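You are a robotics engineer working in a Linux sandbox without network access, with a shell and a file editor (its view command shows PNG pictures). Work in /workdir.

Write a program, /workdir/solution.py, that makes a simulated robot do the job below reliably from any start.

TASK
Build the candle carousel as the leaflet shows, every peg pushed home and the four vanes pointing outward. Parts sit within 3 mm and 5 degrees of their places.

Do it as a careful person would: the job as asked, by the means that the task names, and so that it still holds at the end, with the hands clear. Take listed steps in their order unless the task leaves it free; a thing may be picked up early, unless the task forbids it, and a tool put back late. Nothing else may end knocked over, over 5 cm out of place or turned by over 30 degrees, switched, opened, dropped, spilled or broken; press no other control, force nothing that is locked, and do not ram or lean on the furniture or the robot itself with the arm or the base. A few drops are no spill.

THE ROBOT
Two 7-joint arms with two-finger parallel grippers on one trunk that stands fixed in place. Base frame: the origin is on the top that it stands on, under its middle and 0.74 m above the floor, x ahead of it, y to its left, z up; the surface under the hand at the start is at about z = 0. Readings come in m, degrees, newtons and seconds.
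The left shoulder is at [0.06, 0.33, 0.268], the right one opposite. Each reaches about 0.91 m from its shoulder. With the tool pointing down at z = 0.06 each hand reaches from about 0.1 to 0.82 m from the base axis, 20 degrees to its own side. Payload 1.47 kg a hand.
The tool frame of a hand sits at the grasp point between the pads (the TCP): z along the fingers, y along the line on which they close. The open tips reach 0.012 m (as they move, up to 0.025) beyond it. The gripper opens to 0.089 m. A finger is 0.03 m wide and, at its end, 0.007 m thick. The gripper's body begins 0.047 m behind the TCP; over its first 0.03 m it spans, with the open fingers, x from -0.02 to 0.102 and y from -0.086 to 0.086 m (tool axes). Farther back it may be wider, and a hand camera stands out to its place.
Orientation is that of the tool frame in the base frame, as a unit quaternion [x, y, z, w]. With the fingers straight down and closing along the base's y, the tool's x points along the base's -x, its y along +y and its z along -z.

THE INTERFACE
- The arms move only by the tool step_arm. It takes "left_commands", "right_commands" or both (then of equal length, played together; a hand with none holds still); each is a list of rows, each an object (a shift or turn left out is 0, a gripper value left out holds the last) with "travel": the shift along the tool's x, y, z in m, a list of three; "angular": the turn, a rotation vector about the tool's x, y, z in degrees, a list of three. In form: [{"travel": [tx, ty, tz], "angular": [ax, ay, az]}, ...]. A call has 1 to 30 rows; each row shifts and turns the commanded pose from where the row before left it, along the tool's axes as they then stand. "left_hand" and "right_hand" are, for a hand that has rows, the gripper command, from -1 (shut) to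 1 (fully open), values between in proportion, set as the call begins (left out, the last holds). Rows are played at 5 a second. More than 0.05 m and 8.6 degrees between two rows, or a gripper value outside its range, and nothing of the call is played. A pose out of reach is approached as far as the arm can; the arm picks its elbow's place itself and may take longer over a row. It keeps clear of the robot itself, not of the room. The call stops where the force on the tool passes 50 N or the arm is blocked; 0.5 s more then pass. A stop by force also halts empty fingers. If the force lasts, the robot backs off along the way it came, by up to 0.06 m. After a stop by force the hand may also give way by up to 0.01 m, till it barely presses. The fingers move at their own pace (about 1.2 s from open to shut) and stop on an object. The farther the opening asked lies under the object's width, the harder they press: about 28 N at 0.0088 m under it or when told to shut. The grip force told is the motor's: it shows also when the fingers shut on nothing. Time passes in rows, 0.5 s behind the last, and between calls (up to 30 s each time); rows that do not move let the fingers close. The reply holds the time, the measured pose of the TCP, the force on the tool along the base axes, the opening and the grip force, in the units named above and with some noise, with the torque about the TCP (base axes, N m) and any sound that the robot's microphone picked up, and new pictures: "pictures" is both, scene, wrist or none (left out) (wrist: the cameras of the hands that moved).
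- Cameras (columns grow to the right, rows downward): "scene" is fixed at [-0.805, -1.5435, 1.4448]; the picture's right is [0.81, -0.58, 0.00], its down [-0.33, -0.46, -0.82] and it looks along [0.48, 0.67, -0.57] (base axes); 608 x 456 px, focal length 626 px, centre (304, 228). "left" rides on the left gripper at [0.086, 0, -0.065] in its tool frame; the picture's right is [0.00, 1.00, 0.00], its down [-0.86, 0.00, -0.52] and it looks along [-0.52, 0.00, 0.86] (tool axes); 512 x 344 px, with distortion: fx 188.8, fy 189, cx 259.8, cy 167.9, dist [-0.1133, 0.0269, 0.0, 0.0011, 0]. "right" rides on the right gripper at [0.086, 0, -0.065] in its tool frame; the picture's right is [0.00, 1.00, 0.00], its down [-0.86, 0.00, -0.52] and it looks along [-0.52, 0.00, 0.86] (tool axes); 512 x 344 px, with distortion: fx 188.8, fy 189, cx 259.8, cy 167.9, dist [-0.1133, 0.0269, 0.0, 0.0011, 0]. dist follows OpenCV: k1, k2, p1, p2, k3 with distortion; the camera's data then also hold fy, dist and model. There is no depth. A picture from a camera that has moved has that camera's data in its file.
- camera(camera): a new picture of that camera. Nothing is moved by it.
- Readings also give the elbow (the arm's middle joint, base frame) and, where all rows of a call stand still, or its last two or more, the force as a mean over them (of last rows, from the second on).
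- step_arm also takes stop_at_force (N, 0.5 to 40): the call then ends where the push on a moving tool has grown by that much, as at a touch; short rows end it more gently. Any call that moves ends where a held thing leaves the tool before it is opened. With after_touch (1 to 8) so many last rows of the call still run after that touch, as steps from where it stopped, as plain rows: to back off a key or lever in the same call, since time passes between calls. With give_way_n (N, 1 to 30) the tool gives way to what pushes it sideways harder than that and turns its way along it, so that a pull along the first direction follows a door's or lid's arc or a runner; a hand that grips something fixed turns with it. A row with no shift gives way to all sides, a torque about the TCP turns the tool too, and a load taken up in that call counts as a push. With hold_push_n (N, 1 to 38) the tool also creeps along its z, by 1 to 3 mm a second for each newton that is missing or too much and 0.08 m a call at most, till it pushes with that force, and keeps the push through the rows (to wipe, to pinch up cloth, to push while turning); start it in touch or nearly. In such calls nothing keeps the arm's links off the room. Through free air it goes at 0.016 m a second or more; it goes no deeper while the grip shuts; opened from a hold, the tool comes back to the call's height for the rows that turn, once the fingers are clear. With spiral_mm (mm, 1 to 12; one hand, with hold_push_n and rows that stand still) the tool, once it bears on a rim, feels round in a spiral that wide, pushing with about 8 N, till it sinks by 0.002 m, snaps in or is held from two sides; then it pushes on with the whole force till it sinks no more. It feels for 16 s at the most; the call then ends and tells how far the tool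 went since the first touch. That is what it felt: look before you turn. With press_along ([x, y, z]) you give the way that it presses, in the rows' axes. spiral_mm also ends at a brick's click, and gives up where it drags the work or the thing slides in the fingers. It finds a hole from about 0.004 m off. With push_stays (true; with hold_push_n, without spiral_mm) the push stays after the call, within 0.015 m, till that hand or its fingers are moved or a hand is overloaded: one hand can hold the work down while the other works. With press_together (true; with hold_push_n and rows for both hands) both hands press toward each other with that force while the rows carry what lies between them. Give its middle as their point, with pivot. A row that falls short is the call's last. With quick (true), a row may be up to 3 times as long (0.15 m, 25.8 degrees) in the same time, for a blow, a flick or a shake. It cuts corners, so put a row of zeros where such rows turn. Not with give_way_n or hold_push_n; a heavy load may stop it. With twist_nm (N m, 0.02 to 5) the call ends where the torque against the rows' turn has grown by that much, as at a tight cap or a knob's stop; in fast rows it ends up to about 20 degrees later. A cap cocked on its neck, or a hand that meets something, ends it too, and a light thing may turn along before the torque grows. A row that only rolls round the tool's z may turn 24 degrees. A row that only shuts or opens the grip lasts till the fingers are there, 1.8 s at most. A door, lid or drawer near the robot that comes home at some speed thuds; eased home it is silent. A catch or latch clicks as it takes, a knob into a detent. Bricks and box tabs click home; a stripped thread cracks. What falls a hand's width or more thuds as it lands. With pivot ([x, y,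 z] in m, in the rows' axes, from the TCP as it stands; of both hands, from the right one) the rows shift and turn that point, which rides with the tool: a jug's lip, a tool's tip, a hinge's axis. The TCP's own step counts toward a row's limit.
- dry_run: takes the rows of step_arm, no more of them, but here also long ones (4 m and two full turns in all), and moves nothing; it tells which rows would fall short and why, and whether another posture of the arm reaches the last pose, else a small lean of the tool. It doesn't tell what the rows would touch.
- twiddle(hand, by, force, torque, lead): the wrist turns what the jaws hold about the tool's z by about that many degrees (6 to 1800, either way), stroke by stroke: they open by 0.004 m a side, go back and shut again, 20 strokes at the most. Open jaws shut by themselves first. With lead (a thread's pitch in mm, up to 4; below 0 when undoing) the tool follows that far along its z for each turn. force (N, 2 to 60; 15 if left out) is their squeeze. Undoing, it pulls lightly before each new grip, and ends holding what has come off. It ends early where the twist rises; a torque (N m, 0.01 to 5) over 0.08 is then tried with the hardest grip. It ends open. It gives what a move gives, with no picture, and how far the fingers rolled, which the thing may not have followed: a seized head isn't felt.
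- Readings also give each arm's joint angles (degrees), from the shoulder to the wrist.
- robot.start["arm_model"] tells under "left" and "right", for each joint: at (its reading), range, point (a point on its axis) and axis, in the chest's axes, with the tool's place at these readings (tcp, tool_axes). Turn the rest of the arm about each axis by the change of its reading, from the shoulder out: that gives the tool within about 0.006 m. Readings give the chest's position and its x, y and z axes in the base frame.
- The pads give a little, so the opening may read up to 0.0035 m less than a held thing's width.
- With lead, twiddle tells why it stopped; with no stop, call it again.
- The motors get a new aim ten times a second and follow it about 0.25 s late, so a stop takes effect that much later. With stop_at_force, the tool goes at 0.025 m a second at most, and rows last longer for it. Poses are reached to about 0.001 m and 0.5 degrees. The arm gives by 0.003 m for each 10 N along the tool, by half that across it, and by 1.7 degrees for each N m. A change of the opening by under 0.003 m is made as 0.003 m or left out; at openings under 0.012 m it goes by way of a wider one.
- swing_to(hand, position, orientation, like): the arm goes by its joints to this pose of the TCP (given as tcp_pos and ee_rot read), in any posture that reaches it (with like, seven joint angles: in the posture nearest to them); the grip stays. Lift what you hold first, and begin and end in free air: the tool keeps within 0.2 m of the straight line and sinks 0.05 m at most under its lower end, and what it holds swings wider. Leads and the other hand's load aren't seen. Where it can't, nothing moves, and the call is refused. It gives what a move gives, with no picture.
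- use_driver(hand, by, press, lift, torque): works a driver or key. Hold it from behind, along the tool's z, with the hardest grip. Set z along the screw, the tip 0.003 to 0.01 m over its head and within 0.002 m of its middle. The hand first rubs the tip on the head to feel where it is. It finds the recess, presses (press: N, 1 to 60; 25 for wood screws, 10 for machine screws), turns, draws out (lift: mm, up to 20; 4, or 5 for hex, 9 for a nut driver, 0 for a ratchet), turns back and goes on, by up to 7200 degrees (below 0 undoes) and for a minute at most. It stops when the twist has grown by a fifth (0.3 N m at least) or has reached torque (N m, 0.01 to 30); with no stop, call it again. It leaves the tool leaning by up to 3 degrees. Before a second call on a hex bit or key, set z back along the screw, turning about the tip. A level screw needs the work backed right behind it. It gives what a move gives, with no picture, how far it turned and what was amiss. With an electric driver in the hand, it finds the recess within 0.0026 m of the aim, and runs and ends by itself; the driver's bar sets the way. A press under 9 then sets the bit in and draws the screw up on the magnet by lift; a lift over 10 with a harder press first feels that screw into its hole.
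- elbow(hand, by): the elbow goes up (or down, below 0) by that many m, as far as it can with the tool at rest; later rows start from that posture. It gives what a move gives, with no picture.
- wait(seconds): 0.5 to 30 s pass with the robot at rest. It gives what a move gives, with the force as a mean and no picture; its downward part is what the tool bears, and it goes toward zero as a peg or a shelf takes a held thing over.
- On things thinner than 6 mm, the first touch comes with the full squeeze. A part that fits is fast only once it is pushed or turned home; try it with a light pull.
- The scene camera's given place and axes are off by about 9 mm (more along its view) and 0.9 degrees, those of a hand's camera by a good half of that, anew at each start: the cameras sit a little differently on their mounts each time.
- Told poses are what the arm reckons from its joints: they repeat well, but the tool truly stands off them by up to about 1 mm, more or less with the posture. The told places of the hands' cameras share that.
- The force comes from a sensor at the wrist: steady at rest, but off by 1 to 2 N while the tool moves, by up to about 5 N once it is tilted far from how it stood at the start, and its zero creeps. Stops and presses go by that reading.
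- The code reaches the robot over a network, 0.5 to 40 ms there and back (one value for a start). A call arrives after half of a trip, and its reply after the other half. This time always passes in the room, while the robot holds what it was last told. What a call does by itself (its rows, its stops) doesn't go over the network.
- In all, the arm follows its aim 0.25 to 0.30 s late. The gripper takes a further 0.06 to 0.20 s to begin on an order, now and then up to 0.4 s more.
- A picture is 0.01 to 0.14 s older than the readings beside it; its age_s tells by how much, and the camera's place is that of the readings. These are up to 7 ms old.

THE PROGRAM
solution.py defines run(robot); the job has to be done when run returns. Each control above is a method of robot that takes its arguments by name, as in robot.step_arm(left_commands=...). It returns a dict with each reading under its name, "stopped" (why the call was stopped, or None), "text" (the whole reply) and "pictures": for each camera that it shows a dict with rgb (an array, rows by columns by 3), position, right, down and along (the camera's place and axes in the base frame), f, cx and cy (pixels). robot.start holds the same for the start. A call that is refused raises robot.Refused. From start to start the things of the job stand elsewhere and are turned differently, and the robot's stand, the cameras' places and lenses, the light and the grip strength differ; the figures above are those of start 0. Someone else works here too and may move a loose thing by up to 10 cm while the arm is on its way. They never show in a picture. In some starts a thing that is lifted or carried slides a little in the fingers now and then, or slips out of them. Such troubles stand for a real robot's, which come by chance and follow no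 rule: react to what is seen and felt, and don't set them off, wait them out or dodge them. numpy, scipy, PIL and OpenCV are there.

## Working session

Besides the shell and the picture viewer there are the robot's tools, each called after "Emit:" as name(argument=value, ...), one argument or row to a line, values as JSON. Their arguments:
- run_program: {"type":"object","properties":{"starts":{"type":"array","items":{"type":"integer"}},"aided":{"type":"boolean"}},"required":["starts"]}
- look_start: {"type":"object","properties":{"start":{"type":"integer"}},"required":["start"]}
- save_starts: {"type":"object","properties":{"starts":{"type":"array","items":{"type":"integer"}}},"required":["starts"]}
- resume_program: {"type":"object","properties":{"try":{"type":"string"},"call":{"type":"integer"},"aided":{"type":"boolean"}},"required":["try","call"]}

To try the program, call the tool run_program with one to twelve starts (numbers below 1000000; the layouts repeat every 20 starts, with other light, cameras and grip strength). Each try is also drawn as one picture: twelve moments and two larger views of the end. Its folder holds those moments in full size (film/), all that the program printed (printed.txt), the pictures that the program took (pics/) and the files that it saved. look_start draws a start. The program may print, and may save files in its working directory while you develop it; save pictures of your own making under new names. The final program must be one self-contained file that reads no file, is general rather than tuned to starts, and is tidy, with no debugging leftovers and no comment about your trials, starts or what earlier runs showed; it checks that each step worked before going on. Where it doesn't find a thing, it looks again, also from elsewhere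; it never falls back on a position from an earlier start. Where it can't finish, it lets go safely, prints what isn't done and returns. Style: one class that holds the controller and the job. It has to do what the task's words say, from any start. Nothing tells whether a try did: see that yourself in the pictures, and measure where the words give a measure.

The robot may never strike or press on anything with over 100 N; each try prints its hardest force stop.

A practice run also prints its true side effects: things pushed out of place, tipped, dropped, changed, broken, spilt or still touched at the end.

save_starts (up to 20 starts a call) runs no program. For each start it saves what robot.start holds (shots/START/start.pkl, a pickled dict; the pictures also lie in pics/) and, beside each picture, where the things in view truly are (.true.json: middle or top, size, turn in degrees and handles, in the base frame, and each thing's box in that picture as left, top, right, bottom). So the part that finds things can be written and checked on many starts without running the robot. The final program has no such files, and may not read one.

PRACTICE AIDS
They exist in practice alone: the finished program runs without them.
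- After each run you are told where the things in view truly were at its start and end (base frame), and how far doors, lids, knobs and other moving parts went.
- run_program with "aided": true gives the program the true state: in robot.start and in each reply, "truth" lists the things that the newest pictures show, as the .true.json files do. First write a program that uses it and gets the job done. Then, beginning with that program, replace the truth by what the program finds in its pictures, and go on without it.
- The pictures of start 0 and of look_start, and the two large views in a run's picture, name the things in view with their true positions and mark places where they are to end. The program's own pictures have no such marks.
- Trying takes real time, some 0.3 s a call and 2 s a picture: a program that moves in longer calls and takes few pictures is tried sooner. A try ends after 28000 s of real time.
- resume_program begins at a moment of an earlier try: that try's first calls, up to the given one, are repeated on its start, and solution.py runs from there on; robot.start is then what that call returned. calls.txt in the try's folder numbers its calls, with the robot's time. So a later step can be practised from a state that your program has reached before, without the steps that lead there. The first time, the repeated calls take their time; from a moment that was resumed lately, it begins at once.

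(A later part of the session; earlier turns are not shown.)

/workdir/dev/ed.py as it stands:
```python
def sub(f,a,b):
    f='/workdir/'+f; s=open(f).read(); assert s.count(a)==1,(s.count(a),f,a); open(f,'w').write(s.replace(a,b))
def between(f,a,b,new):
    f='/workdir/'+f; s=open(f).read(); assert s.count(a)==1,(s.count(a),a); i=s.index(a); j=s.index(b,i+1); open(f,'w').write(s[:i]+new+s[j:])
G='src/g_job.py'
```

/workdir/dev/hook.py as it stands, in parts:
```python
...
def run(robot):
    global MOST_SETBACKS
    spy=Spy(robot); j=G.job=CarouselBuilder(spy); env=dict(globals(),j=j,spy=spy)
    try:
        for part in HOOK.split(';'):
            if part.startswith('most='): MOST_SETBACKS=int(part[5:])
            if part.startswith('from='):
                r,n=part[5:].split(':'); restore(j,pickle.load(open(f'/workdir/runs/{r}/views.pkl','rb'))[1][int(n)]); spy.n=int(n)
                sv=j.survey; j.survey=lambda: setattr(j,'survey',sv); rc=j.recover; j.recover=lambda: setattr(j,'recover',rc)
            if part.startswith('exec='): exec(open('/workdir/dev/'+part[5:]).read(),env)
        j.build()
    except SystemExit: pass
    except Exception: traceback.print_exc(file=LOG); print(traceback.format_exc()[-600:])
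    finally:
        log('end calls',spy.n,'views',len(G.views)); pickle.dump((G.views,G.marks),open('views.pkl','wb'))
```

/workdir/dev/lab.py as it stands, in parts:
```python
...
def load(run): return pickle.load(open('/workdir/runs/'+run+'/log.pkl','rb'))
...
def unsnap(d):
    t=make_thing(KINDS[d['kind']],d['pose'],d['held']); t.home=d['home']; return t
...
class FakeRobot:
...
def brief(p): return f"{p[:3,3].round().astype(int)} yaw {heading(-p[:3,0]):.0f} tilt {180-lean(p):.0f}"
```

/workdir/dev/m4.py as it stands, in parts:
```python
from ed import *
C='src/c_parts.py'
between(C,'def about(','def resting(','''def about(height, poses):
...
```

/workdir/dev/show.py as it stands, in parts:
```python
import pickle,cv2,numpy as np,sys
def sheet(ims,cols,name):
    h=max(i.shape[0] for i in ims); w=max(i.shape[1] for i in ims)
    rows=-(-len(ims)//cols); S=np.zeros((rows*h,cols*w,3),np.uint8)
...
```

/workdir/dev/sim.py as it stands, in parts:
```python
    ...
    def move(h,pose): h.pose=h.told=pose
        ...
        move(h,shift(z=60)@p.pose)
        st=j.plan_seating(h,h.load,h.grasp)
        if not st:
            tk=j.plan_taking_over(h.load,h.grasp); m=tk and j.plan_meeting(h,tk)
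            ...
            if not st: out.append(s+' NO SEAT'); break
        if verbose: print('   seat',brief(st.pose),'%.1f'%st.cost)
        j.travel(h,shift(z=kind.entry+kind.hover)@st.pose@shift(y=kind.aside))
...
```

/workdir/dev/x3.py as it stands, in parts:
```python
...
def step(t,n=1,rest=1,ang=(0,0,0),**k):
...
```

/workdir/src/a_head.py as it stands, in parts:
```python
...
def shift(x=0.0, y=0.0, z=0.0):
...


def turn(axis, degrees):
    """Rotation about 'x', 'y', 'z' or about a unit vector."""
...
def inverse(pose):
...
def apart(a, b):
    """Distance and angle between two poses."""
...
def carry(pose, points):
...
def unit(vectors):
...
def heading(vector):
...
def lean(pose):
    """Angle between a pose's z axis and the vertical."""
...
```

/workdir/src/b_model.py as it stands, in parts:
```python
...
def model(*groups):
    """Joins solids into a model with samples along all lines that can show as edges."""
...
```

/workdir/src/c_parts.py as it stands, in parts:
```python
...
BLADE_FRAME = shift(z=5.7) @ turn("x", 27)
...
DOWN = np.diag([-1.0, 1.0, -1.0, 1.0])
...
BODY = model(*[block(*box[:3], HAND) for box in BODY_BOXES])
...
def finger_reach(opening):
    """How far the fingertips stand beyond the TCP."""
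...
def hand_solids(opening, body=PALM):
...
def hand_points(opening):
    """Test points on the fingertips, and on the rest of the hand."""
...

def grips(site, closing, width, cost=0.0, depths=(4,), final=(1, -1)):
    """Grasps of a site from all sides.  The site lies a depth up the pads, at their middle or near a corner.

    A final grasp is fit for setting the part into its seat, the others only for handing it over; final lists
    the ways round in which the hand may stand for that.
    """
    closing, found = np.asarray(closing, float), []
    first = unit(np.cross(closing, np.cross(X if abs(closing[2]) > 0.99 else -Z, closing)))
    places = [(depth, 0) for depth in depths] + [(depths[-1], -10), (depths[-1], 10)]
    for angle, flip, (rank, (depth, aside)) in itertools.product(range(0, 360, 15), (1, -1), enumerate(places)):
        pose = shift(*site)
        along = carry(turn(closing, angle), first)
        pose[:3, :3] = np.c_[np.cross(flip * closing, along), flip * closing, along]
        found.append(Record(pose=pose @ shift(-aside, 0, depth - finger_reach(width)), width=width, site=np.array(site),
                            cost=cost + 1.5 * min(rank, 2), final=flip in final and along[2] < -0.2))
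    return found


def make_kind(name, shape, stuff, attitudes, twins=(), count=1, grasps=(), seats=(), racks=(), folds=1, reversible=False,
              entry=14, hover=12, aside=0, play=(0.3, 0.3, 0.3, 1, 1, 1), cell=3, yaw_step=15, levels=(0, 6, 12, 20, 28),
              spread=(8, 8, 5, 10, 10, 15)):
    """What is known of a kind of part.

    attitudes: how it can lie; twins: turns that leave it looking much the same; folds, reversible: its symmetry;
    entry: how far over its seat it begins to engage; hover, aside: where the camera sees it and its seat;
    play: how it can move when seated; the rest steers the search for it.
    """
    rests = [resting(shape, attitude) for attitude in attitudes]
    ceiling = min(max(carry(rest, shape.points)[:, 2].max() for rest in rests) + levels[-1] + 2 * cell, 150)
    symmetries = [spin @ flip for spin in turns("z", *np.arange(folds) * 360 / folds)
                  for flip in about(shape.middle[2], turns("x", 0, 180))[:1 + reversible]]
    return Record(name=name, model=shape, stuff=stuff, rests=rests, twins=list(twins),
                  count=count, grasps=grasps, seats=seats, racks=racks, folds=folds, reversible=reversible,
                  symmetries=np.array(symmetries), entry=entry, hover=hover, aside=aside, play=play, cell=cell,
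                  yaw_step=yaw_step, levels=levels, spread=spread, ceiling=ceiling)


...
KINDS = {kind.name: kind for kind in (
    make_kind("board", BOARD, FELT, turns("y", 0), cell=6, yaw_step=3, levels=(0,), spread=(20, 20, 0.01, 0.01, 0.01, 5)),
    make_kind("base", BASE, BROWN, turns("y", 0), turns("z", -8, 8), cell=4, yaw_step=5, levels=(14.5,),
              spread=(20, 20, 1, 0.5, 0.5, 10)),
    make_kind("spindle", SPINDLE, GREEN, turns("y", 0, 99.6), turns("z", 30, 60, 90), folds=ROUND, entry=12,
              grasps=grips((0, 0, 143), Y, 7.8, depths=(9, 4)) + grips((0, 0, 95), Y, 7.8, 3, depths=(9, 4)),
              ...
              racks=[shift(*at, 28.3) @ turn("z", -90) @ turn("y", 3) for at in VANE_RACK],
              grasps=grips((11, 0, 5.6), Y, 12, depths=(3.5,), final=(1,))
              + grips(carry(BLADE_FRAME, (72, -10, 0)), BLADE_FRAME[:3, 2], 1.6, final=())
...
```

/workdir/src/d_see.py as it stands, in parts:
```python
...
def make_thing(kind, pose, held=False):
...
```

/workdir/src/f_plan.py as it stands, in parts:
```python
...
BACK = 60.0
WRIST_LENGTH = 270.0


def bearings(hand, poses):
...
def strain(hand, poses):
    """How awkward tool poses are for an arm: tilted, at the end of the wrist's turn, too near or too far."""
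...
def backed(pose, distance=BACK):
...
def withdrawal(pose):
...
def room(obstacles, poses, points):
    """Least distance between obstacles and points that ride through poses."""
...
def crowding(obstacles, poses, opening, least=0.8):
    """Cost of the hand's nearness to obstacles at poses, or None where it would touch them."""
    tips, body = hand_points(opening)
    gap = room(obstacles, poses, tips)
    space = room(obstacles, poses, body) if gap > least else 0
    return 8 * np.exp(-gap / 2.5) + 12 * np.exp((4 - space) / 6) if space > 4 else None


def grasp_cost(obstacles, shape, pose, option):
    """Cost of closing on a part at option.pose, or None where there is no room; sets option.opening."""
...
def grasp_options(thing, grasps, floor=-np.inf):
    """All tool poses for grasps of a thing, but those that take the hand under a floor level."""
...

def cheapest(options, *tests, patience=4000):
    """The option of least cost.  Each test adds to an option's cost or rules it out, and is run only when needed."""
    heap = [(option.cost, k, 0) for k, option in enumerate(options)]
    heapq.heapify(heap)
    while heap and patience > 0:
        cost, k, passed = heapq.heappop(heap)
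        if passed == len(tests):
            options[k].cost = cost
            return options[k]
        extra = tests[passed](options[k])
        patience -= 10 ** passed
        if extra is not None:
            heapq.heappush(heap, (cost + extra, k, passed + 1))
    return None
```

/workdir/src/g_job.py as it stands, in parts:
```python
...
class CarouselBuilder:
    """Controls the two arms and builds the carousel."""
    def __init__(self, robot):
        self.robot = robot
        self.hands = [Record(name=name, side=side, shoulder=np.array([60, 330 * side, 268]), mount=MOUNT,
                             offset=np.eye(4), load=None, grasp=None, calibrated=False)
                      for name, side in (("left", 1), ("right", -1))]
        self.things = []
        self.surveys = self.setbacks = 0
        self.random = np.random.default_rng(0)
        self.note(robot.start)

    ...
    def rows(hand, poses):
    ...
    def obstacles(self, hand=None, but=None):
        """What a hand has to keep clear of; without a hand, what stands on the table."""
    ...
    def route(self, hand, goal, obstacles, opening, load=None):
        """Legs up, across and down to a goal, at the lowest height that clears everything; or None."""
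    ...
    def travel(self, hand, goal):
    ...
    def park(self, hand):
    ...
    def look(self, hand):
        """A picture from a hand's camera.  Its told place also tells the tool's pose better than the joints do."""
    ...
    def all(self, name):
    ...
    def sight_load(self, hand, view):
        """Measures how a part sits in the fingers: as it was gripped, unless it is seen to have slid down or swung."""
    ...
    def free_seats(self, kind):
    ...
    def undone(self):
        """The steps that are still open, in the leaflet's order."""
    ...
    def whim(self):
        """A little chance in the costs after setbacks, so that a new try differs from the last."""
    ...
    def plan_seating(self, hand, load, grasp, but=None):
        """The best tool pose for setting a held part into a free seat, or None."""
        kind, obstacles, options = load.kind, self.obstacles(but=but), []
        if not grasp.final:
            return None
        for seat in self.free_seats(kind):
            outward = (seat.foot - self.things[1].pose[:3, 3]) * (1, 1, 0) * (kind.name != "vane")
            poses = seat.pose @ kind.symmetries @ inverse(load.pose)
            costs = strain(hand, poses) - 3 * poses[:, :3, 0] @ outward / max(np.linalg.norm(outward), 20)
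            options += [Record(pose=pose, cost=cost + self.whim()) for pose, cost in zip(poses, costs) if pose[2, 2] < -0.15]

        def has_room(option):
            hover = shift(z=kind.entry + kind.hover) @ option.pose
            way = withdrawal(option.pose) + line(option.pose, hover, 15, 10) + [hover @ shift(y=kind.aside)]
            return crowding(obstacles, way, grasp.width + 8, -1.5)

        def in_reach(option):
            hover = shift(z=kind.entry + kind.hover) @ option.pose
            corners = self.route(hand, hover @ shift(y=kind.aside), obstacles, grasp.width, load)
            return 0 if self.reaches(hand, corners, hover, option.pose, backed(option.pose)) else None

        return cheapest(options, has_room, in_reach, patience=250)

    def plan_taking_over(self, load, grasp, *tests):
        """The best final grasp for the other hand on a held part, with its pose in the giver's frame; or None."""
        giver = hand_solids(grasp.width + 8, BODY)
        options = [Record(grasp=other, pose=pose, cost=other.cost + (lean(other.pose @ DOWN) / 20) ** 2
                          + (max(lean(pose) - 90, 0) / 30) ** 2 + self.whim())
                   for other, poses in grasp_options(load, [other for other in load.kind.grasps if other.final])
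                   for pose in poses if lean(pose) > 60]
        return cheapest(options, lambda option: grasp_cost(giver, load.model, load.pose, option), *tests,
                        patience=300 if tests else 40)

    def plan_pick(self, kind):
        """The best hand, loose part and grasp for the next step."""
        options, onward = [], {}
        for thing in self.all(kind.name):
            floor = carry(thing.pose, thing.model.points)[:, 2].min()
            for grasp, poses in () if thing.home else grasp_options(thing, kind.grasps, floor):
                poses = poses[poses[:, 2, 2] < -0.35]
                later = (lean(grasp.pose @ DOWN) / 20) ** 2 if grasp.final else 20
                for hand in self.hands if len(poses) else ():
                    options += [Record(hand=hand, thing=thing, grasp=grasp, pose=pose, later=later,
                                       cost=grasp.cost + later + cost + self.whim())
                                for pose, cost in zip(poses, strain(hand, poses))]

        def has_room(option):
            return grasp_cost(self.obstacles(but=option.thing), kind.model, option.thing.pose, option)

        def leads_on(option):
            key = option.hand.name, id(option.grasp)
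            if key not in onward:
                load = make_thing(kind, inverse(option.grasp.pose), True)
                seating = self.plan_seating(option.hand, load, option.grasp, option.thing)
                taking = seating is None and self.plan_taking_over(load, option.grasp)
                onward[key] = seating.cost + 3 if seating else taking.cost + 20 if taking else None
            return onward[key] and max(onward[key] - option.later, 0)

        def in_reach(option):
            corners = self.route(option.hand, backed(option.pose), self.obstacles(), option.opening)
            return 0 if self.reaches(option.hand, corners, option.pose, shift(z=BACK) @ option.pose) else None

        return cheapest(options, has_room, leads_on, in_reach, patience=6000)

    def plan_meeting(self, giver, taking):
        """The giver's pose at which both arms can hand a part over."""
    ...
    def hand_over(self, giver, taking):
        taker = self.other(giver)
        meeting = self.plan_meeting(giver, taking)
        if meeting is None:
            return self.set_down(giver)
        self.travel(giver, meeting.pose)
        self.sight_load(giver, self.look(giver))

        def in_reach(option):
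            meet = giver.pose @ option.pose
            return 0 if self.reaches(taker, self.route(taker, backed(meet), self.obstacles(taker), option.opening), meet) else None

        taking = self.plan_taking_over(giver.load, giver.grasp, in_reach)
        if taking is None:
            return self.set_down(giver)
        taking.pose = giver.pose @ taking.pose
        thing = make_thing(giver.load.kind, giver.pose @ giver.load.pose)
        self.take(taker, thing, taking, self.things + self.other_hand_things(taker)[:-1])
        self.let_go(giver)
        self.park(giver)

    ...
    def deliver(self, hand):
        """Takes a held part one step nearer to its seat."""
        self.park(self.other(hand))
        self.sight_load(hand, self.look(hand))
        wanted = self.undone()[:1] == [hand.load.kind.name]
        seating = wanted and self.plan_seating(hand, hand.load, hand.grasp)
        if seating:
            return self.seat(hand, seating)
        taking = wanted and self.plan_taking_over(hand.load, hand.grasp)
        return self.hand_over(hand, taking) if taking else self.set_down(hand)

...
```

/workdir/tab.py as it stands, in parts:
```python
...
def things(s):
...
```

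```bash
cd /workdir/dev; cat > /tmp/e.py <<'EOF'
import sys; sys.path.insert(0,'/workdir/dev')
from ed import *
sub('src/c_parts.py','grips((11, 0, 5.6), Y, 12, depths=(3.5,), final=(1,))','grips((11, 0, 5.6), Y, 12, depths=(3.5, 1), final=(1,))')
sub(G,'''        for seat in self.free_seats(kind):
            outward = (seat.foot - self.things[1].pose[:3, 3]) * (1, 1, 0) * (kind.name != "vane")
            poses = seat.pose @ kind.symmetries @ inverse(load.pose)
            costs = strain(hand, poses) - 3 * poses[:, :3, 0] @ outward / max(np.linalg.norm(outward), 20)
''','''        seats = self.free_seats(kind)
        waiting = [thing.pose[:2, 3] for thing in self.all("vane") if not thing.home and thing is not but]
        hindrances = [sum(100 * np.exp(-np.linalg.norm(carry(seat.pose, kind.model.middle)[:2] - place) / 60)
                          for place in waiting) for seat in seats]
        for seat, hindrance in zip(seats, hindrances):
            poses = seat.pose @ kind.symmetries @ inverse(load.pose)
            if kind.name == "vane":
                costs = strain(hand, poses) + hindrance - min(hindrances)
            else:
                outward = (seat.foot - self.things[1].pose[:3, 3]) * (1, 1, 0)
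                costs = strain(hand, poses) - 3 * poses[:, :3, 0] @ outward / max(np.linalg.norm(outward), 20)
''')
between(G,'    def plan_pick(self, kind):','        def has_room(option):\n            return grasp_cost(self.obstacles(but=option.thing)','''    def plan_pick(self, kind):
        """The best hand and grasp for the next step.  Parts near the carousel go first, before it hems them in."""
        loose = [thing for thing in self.all(kind.name) if not thing.home]
        loose.sort(key=lambda thing: apart(thing.pose, self.things[1].pose)[0] + 10 * self.whim())
        return next(filter(None, map(self.plan_grasp, loose)), None)

    def plan_grasp(self, thing):
        """The best hand and grasp for a loose part, or None."""
        kind, options, onward = thing.kind, [], {}
        floor = carry(thing.pose, thing.model.points)[:, 2].min()
        for grasp, poses in grasp_options(thing, kind.grasps, floor):
            poses = poses[poses[:, 2, 2] < -0.35]
            later = (lean(grasp.pose @ DOWN) / 20) ** 2 if grasp.final else 20
            for hand in self.hands if len(poses) else ():
                options += [Record(hand=hand, thing=thing, grasp=grasp, pose=pose, later=later,
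                                   cost=grasp.cost + later + cost + self.whim())
                            for pose, cost in zip(poses, strain(hand, poses))]

''')
sub(G,'grasp_cost(self.obstacles(but=option.thing), kind.model, option.thing.pose, option)','grasp_cost(self.obstacles(but=thing), kind.model, thing.pose, option)')
sub(G,'option.grasp, option.thing)','option.grasp, thing)')
EOF
python3 /tmp/e.py; timeout 400 python3 sim.py -vanes
```

```text
0 vaR3/0:7 vaR3/0:9 vaR3/0:8 NO PLAN vane cpu 2
1 vaR4/0:8 vaR3/0:12 vaR3/0:10 vaR42>H24/0:39 cpu 3
3 vaR3/0:7 vaR3/0:12 vaR3/0:9 vaL15/0:14 cpu 2
4 vaR3/0:8 vaR2/0:15 vaL41>H17/0:27 NO PLAN vane cpu 5
5 vaR3/0:8 vaR3/0:10 vaR2/0:9 vaL32>H24/15:31 cpu 3
6 vaR3/0:8 vaR3/0:14 vaR31/15:23 vaR3/0:20 cpu 2
7 vaR3/0:11 vaR3/0:8 vaR13/0:11 vaR3/0:8 cpu 2
8 vaR3/0:8 vaR3/0:10 vaR3/0:9 vaR25/15:26 cpu 2
9 vaR18/15:13 vaR3/0:16 vaR32/0:22 vaR3/0:21 cpu 3
10 vaR3/0:8 vaR3/0:14 vaR13/0:12 vaR3/0:22 cpu 2
12 vaR3/0:8 vaR3/0:16 vaR39>H16 NO SEAT cpu 4
13 vaR6/0:10 vaR3/0:10 vaR20/15:16 vaR3/0:13 cpu 3
14 vaR44>H18/0:46 vaR3/0:13 vaR2/0:10 vaL6/0:15 cpu 3
15 vaR3/0:8 vaR2/0:10 vaR2/0:10 vaR29/15:30 cpu 2
17 vaR33/30:21 vaR3/0:11 vaR44>H24/0:39 NO PLAN vane cpu 3
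```

```bash
cd /workdir/dev; cat > q6.py <<'EOF'
from lab import *
import lab
for k in map(int,sys.argv[1:]):
    j=CarouselBuilder.__new__(CarouselBuilder); j.note=lambda r:None; CarouselBuilder.__init__(j,FakeRobot())
    for h in j.hands: h.roll=0; h.opening=89; h.pose=h.told=shift(230, 440 * h.side, 390) @ turn("z", 130 * h.side) @ DOWN
    j.things=[unsnap(x) for x in pickle.load(open(f'/tmp/dead{k}.pkl','rb'))]
    kind=KINDS[j.undone()[0]]
    for t in [t for t in j.all(kind.name) if not t.home]:
      names=['stand','beyond']+[x.kind.name for x in j.things if x is not t]+['self']
      print(k,t.pose[:3,3].round(),'axis',t.pose[:3,0],'up',t.pose[:3,2],'seat',[heading(s.pose[:3,0]).round() for s in j.free_seats(kind)])
      floor = carry(t.pose, t.model.points)[:, 2].min(); rows=[]
      for g,poses in grasp_options(t,kind.grasps,floor-5):
        for pose in poses[poses[:,2,2]<-.35]:
          tips,body=hand_points(max(g.width+8,13)); way=withdrawal(pose)
          r=[(n,round(room([o],way,tips),1),round(room([o],way,body),1)) for n,o in zip(names,j.obstacles(but=t)+[(t.model,t.pose)])]
          o=Record(pose=pose,grasp=g); c=grasp_cost(j.obstacles(but=t),t.model,t.pose,o); s=''
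          if c is not None:
              L=make_thing(kind,inverse(g.pose),True); tk=j.plan_taking_over(L,g); s='c %.0f take %s strain %.0f %.0f route %s'%(c,tk and round(tk.cost),*[strain(h,pose[None])[0] for h in j.hands],[j.route(h,backed(pose),j.obstacles(),o.opening) is not None for h in j.hands])
          rows.append((-min(min(a-1,b-4) for n,a,b in r),f"{brief(pose)} {g.site.round()} {[(n,float(a),float(b)) for n,a,b in r if a<1 or b<6]} {s}"))
      for r in sorted(rows)[:9]: print('  ',r[1])
EOF
timeout 200 python3 q6.py 0 4 17
```

```text
0 [  14. -215.    7.] axis [0.92 0.37 0.12] up [-0.39  0.88  0.27] seat [np.float64(45.0)]
   [  93 -198   39] yaw -137 tilt 46 [72. -9.  1.] [('board', 19.4, 3.8)] 
   [  91 -201   41] yaw -126 tilt 53 [72. -9.  1.] [('board', 19.6, 2.3)] 
   [ 100 -191   36] yaw -137 tilt 46 [72. -9.  1.] [('board', 14.4, 1.1)] 
   [  17 -227   27] yaw -70 tilt 16 [ 0  0 -8] [('stand', -2.2, 13.6), ('self', -0.8, 14.8)] 
   [  44 -203   31] yaw 44 tilt 54 [21.  0.  6.] [('stand', 0.3, 12.5), ('yoke', 30.0, 0.2), ('vane', 30.0, 0.3), ('self', 1.5, 2.4)] 
   [  19 -213   28] yaw 171 tilt 68 [21.  0.  6.] [('stand', 0.2, -0.5)] 
   [  39 -205   33] yaw 36 tilt 41 [21.  0.  6.] [('stand', 0.8, -1.1)] 
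   [  82 -191   27] yaw -137 tilt 46 [72.  9. 10.] [('stand', -4.2, 3.8), ('board', 19.9, 4.8)] 
   [  12 -214   26] yaw -68 tilt 7 [ 0  0 -8] [('stand', -1.0, 2.9), ('self', -4.4, 16.8)] 
4 [ 382. -115.   18.] axis [-0.99 -0.1   0.12] up [ 0.13 -0.95  0.28] seat [np.float64(-45.0)]
   [ 360 -116   45] yaw -179 tilt 27 [21.  0.  6.] [('board', 0.9, 25.1)] c 13 take None strain 5 3 route [True, True]
   [ 360 -116   45] yaw 1 tilt 27 [21.  0.  6.] [('board', 0.9, 25.1)] c 13 take None strain 5 4 route [True, True]
   [ 290 -118   44] yaw 38 tilt 53 [72. -9.  1.] [('board', 0.8, 3.5)] 
   [ 350 -118   43] yaw -152 tilt 54 [21.  0.  6.] [('board', -0.4, 11.7), ('self', 1.5, 2.4)] 
   [ 374 -115   42] yaw -174 tilt 18 [21.  0.  6.] [('board', -0.3, 27.0), ('yoke', 30.0, 2.5), ('self', -2.3, 25.5)] 
   [ 374 -115   42] yaw 6 tilt 18 [21.  0.  6.] [('board', -0.3, 27.0), ('yoke', 30.0, 2.5), ('self', -2.3, 25.5)] 
   [382 -97  36] yaw 96 tilt 7 [ 0  0 -8] [('board', -2.3, 28.6), ('self', 0.6, 15.3)] 
   [ 369 -116   42] yaw -179 tilt 27 [21.  0.  6.] [('board', -2.6, 23.2)] 
   [ 369 -116   42] yaw 1 tilt 27 [21.  0.  6.] [('board', -2.6, 23.2)] 
17 [ 412. -277.   26.] axis [ 0.1   0.99 -0.06] up [0.07 0.05 1.  ] seat [np.float64(-49.0)]
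   [ 413 -280   52] yaw -97 tilt 12 [11.  0.  6.] [('beyond', 22.7, 3.9)] 
   [ 413 -280   52] yaw 83 tilt 12 [11.  0.  6.] [('beyond', 22.7, 3.9)] 
   [ 415 -267   57] yaw -98 tilt 27 [11.  0.  6.] [('beyond', 22.6, 3.8)] 
   [ 415 -267   57] yaw 82 tilt 27 [11.  0.  6.] [('beyond', 22.6, 3.8)] 
   [ 414 -270   54] yaw -97 tilt 12 [11.  0.  6.] [('beyond', 22.4, 3.6)] 
   [ 414 -270   54] yaw 83 tilt 12 [11.  0.  6.] [('beyond', 22.4, 3.6)] 
   [ 414 -276   52] yaw -98 tilt 27 [11.  0.  6.] [('beyond', 22.2, 3.4)] 
   [ 414 -276   52] yaw 82 tilt 27 [11.  0.  6.] [('beyond', 22.2, 3.4)] 
   [ 416 -261   56] yaw -97 tilt 12 [11.  0.  6.] [('beyond', 22.0, 3.3)] 
```

```bash
cd /workdir/dev; cat > /tmp/e.py <<'EOF'
import sys; sys.path.insert(0,'/workdir/dev')
from ed import *
C='src/c_parts.py'
between(C,'def grips(','def make_kind','''def grips(site, closing, width, cost=0.0, depths=(4,), final=(1, -1), handovers=1):
    """Grasps of a site from all sides.  The site lies a depth up the pads, at their middle or near a corner.

    A grasp from above with the hand one of the final ways round can set the part into its seat;
    the other grasps are some handovers away from that.
    """
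    closing, found = np.asarray(closing, float), []
    first = unit(np.cross(closing, np.cross(X if abs(closing[2]) > 0.99 else -Z, closing)))
    places = [(depth, 0) for depth in depths] + [(depths[-1], -10), (depths[-1], 10)]
    for angle, flip, (rank, (depth, aside)) in itertools.product(range(0, 360, 15), (1, -1), enumerate(places)):
        pose = shift(*site)
        along = carry(turn(closing, angle), first)
        pose[:3, :3] = np.c_[np.cross(flip * closing, along), flip * closing, along]
        found.append(Record(pose=pose @ shift(-aside, 0, depth - finger_reach(width)), width=width,
                            site=np.array(site), cost=cost + 1.5 * min(rank, 2),
                            handovers=0 if flip in final and along[2] < -0.2 else handovers))
    return found


''')
between(C,'              grasps=grips((11, 0, 5.6)','ORDER =','''              grasps=grips((11, 0, 5.6), Y, 12, depths=(3.5, 1), final=(1,), handovers=2)
              + grips((21, 0, 5.6), Z, 11.2, depths=(3, 0), final=(), handovers=2)
              + grips(carry(BLADE_FRAME, (72, -11, 0)), BLADE_FRAME[:3, 2], 1.6, final=())
              + grips(carry(BLADE_FRAME, (72, 11, 0)), BLADE_FRAME[:3, 2], 1.6, final=())
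              + grips((0, 0, -8), X, 6.6, 2, final=()) + grips((0, 0, -8), Y, 6.6, 2, final=())))}
''')
sub('src/f_plan.py','if space > 4 else None','if space > 2 else None')
sub(G,'''        if not grasp.final:
            return None
''','''        if grasp.handovers:
            return None
''')
sub(G,'hover, option.pose, backed(option.pose)) else None','hover, option.pose, backed(option.pose), alone=True) else None')
between(G,'    def plan_taking_over(','    def plan_pick(','''    def plan_taking_over(self, giver, load, grasp, *tests, but=None):
        """The other hand's best grasp on a held part, with its pose in the giver's frame; or None."""
        solids = hand_solids(grasp.width + 8, BODY)
        grasps = [other for other in load.kind.grasps if other.handovers == max(grasp.handovers - 1, 0)]
        options = [Record(hand=self.other(giver), grasp=other, pose=pose, cost=HANDOVER_COST + other.cost
                          + least_prospect(other) + (max(lean(pose) - 90, 0) / 30) ** 2 + self.whim())
                   for other, poses in grasp_options(load, grasps) for pose in poses if lean(pose) > 60]
        return cheapest(options, lambda option: grasp_cost(solids, load.model, load.pose, option),
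                        lambda option: self.prospect(option, load.kind, but), *tests, patience=3000 if tests else 100)

    def prospect(self, option, kind, but):
        """How much more than its least prospect it costs to go on from a grasp to a seat; None if there is no way."""
        hand, grasp = option.hand, option.grasp
        if (hand.name, id(grasp)) not in self.prospects:
            load = make_thing(kind, inverse(grasp.pose), True)
            plan = self.plan_taking_over(hand, load, grasp, but=but) if grasp.handovers else \\
                self.plan_seating(hand, load, grasp, but)
            self.prospects[hand.name, id(grasp)] = plan and max(plan.cost + 3 - least_prospect(grasp), 0)
        return self.prospects[hand.name, id(grasp)]

''')
between(G,'        kind, options, onward = thing.kind, [], {}','        def in_reach(option):\n            corners = self.route(option.hand, backed(option.pose)','''        kind, options, obstacles = thing.kind, [], self.obstacles(but=thing)
        self.prospects = {}
        floor = carry(thing.pose, thing.model.points)[:, 2].min()
        for grasp, poses in grasp_options(thing, kind.grasps, floor):
            poses = poses[poses[:, 2, 2] < -0.35]
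            for hand in self.hands if len(poses) else ():
                options += [Record(hand=hand, thing=thing, grasp=grasp, pose=pose,
                                   cost=grasp.cost + least_prospect(grasp) + cost + self.whim())
                            for pose, cost in zip(poses, strain(hand, poses))]

''')
sub(G,'return cheapest(options, has_room, leads_on, in_reach, patience=6000)','''return cheapest(options, lambda option: grasp_cost(obstacles, kind.model, thing.pose, option),
                        lambda option: self.prospect(option, kind, thing), in_reach, patience=6000)''')
sub(G,'self.plan_taking_over(giver.load, giver.grasp, in_reach)','self.plan_taking_over(giver, giver.load, giver.grasp, in_reach)')
sub(G,'self.plan_taking_over(hand.load, hand.grasp)','self.plan_taking_over(hand, hand.load, hand.grasp)')
sub(G,'''        self.sight_load(hand, self.look(hand))
        wanted =''','''        self.sight_load(hand, self.look(hand))
        self.prospects = {}
        wanted =''')
sub(G,'        self.things = []\n','        self.things, self.prospects = [], {}\n')
sub('src/f_plan.py','WRIST_LENGTH = 270.0\n','WRIST_LENGTH = 270.0\nHANDOVER_COST = 20.0\n')
sub('src/f_plan.py','def cheapest(','''def least_prospect(grasp):
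    """The least that it can cost to go on from a grasp to a seat."""
    return (HANDOVER_COST + 6) * grasp.handovers or (lean(grasp.pose @ DOWN) / 20) ** 2


def cheapest(''')
s=open('sim.py').read()
a=s.index('        st=j.plan_seating(h,h.load,h.grasp)\n        if not st:'); b=s.index("        if verbose: print('   seat'")
s=s[:a]+'''        while h.grasp.handovers:
            j.prospects={}; tk=j.plan_taking_over(h,h.load,h.grasp); m=tk and j.plan_meeting(h,tk)
            if not m: raise RuntimeError(s+' NO MEETING')
            j.travel(h,m.pose); g=h; h=j.other(g); h.opening=tk.opening; j.travel(h,backed(m.pose@tk.pose)); move(h,m.pose@tk.pose)
            h.load=make_thing(kind,inverse(tk.pose)@g.load.pose,True); h.grasp=tk.grasp; h.opening=h.grasp.width; g.load=None; move(g,backed(g.pose)); j.park(g); s+='[x%.0f]>H%.0f'%(g.grasp.site[0],m.cost)
        st=j.plan_seating(h,h.load,h.grasp)
        if not st: out.append(s+' NO SEAT'); break
'''+s[b:]
open('sim.py','w').write(s)
EOF
python3 /tmp/e.py; grep -n "\.final" ../src/*.py;  timeout 400 python3 sim.py -vanes
```

```text
0 vaR3/0:7 vaR3/0:9 vaR3/0:8 NO PLAN vane cpu 2
1 vaR4/0:8 vaR3/0:12 vaR3/0:10 NO PLAN vane cpu 9
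3 vaR3/0:7 vaR3/0:12 vaR3/0:9 vaL15/0:14 cpu 2
4 vaR3/0:8 vaR2/0:15 NO PLAN vane cpu 19
5 vaR3/0:8 vaR3/0:10 vaR2/0:9 vaR32[x0]>H24/15:43 cpu 5
6 vaR3/0:8 vaR3/0:14 vaR31/15:23 vaR3/0:20 cpu 2
7 vaR3/0:11 vaR3/0:8 vaR13/0:11 vaR3/0:8 cpu 2
8 vaR3/0:8 vaR3/0:10 vaR3/0:9 vaR25/15:26 cpu 2
9 vaR18/15:13 vaR3/0:16 vaR32/0:22 vaR3/0:21 cpu 3
10 vaR3/0:8 vaR3/0:14 vaR13/0:12 vaR3/0:22 cpu 2
12 vaR3/0:8 vaR3/0:16 NO PLAN vane cpu 21
13 vaR6/0:10 vaR3/0:10 vaR20/15:16 vaR3/0:13 cpu 3
14 vaR3/0:11 vaR2/0:19 vaL6/0:15 NO PLAN vane cpu 32
15 vaR3/0:8 vaR2/0:10 vaR2/0:10 vaR29/15:30 cpu 2
17 vaR3/0:21 vaR3/0:11 vaR12/15:33 NO PLAN vane cpu 17
```

```bash
cd /workdir/dev; sed -i 's/tk=j.plan_taking_over(L,g)/tk=g.handovers and j.plan_taking_over(j.hands[1],L,g,but=t)/; s/\[:9\]/[:7]/' q6.py; timeout 200 python3 q6.py 1 0
```

```text
1 [ 190. -289.   18.] axis [-0.34  0.93  0.14] up [-0.89 -0.37  0.25] seat [np.float64(62.0)]
   [ 178 -211   54] yaw 110 tilt 42 [ 72. -10.   1.] [] c 10 take None strain 10 5 route [True, True]
   [ 181 -220   53] yaw 110 tilt 42 [ 72. -10.   1.] [] c 13 take None strain 11 5 route [True, True]
   [ 184 -270   48] yaw -74 tilt 27 [21.  0.  6.] [] c 3 take None strain 40 2 route [True, True]
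   [ 184 -270   48] yaw 106 tilt 27 [21.  0.  6.] [] c 3 take None strain 19 2 route [True, True]
   [ 182 -267   46] yaw 114 tilt 16 [21.  0.  6.] [] c 3 take None strain 5 1 route [True, True]
   [ 178 -258   45] yaw 114 tilt 16 [21.  0.  6.] [] 
   [ 181 -263   47] yaw -70 tilt 17 [21.  0.  6.] [] c 2 take None strain 28 1 route [True, True]
0 [  14. -215.    7.] axis [0.92 0.37 0.12] up [-0.39  0.88  0.27] seat [np.float64(45.0)]
   [  93 -198   39] yaw -137 tilt 46 [ 72. -10.   1.] [('board', 19.5, 4.5)] c 16 take None strain 18 6 route [True, True]
   [  91 -202   42] yaw -126 tilt 53 [ 72. -10.   1.] [('board', 20.3, 3.1)] c 15 take None strain 17 7 route [True, True]
   [ 100 -192   37] yaw -137 tilt 46 [ 72. -10.   1.] [('board', 14.2, 1.9)] 
   [  17 -227   27] yaw -70 tilt 16 [ 0  0 -8] [('stand', -2.2, 13.6), ('self', -0.8, 14.8)] 
   [  16 -214   29] yaw 171 tilt 68 [21.  0.  6.] [('stand', 1.3, 0.7)] 
   [  48 -201   30] yaw 36 tilt 41 [21.  0.  6.] [('stand', -2.9, 6.1), ('self', 1.6, 3.0)] 
   [  47 -202   33] yaw 44 tilt 54 [21.  0.  6.] [('yoke', 30.0, 1.1), ('vane', 30.0, -0.3), ('self', 1.5, 2.8)] 
```

```bash
cd /workdir/dev; cat > /tmp/e.py <<'EOF'
import sys; sys.path.insert(0,'/workdir/dev')
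from ed import *
between('src/f_plan.py','def cheapest(','    return None\n','''def cheapest(options, *tests, patience=4000):
    """An option of about the least cost.  Each test adds to the cost or rules it out, and is run only when needed."""
    heap = [(option.cost, k, 0) for k, option in enumerate(options)]
    heapq.heapify(heap)
    while heap and patience > 0:
        _, k, passed = heapq.heappop(heap)
        if passed == len(tests):
            return options[k]
        extra = tests[passed](options[k])
        if extra is None:
            patience -= 5 ** passed
        else:
            options[k].cost += extra
            heapq.heappush(heap, (options[k].cost - 2 * min(passed + 1, 2), k, passed + 1))
''') if 0 else None
f='/workdir/src/f_plan.py'; s=open(f).read(); i=s.index('def cheapest(')
open(f,'w').write(s[:i]+'''def cheapest(options, *tests, patience=4000):
    """An option of about the least cost.  Each test adds to the cost or rules it out, and is run only when needed."""
    heap = [(option.cost, k, 0) for k, option in enumerate(options)]
    heapq.heapify(heap)
    while heap and patience > 0:
        _, k, passed = heapq.heappop(heap)
        if passed == len(tests):
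            return options[k]
        extra = tests[passed](options[k])
        if extra is None:
            patience -= 5 ** passed
        else:
            options[k].cost += extra
            heapq.heappush(heap, (options[k].cost - 1.5 * (passed + 1), k, passed + 1))
    return None
''')
EOF
python3 /tmp/e.py; timeout 400 python3 sim.py -vanes
```

```text
0 vaR3/0:7 vaR3/0:9 vaR3/0:8 vaR46[x72]>H17/0:52 cpu 3
1 vaR4/0:8 vaR3/0:12 vaR3/0:10 vaR42[x72]>H24/0:48 cpu 3
3 vaR3/0:7 vaR3/0:12 vaR3/0:9 vaL15/0:14 cpu 2
4 vaR53[x72]>H16/0:57 vaR3/0:13 vaR2/0:9 vaR41[x72]>H19/0:36 cpu 6
5 vaR3/0:8 vaR3/0:10 vaR2/0:9 vaR20[x0]>H27/15:41 cpu 5
6 vaR3/0:8 vaR3/0:14 vaR31/15:23 vaR3/0:20 cpu 2
7 vaR3/0:11 vaR3/0:8 vaR13/0:11 vaR3/0:8 cpu 2
8 vaR3/0:8 vaR3/0:10 vaR3/0:9 vaR25/15:26 cpu 2
9 vaR18/15:13 vaR3/0:16 vaR32/0:22 vaR3/0:21 cpu 3
10 vaR3/0:8 vaR3/0:14 vaR13/0:12 vaR3/0:22 cpu 3
12 vaR54[x72]>H16/0:62 vaR3/0:9 vaR3/0:9 vaR39[x72]>H18/0:38 cpu 6
13 vaR6/0:10 vaR3/0:10 vaR20/15:16 vaR3/0:13 cpu 3
14 vaR44[x72]>H19/0:52 vaR3/0:13 vaR2/0:10 vaL6/0:15 cpu 3
15 vaR3/0:8 vaR2/0:10 vaR2/0:10 vaR29/15:30 cpu 2
17 vaR3/0:21 vaR3/0:11 vaR44[x72]>H24/0:47 vaR12/15:30 cpu 4
```

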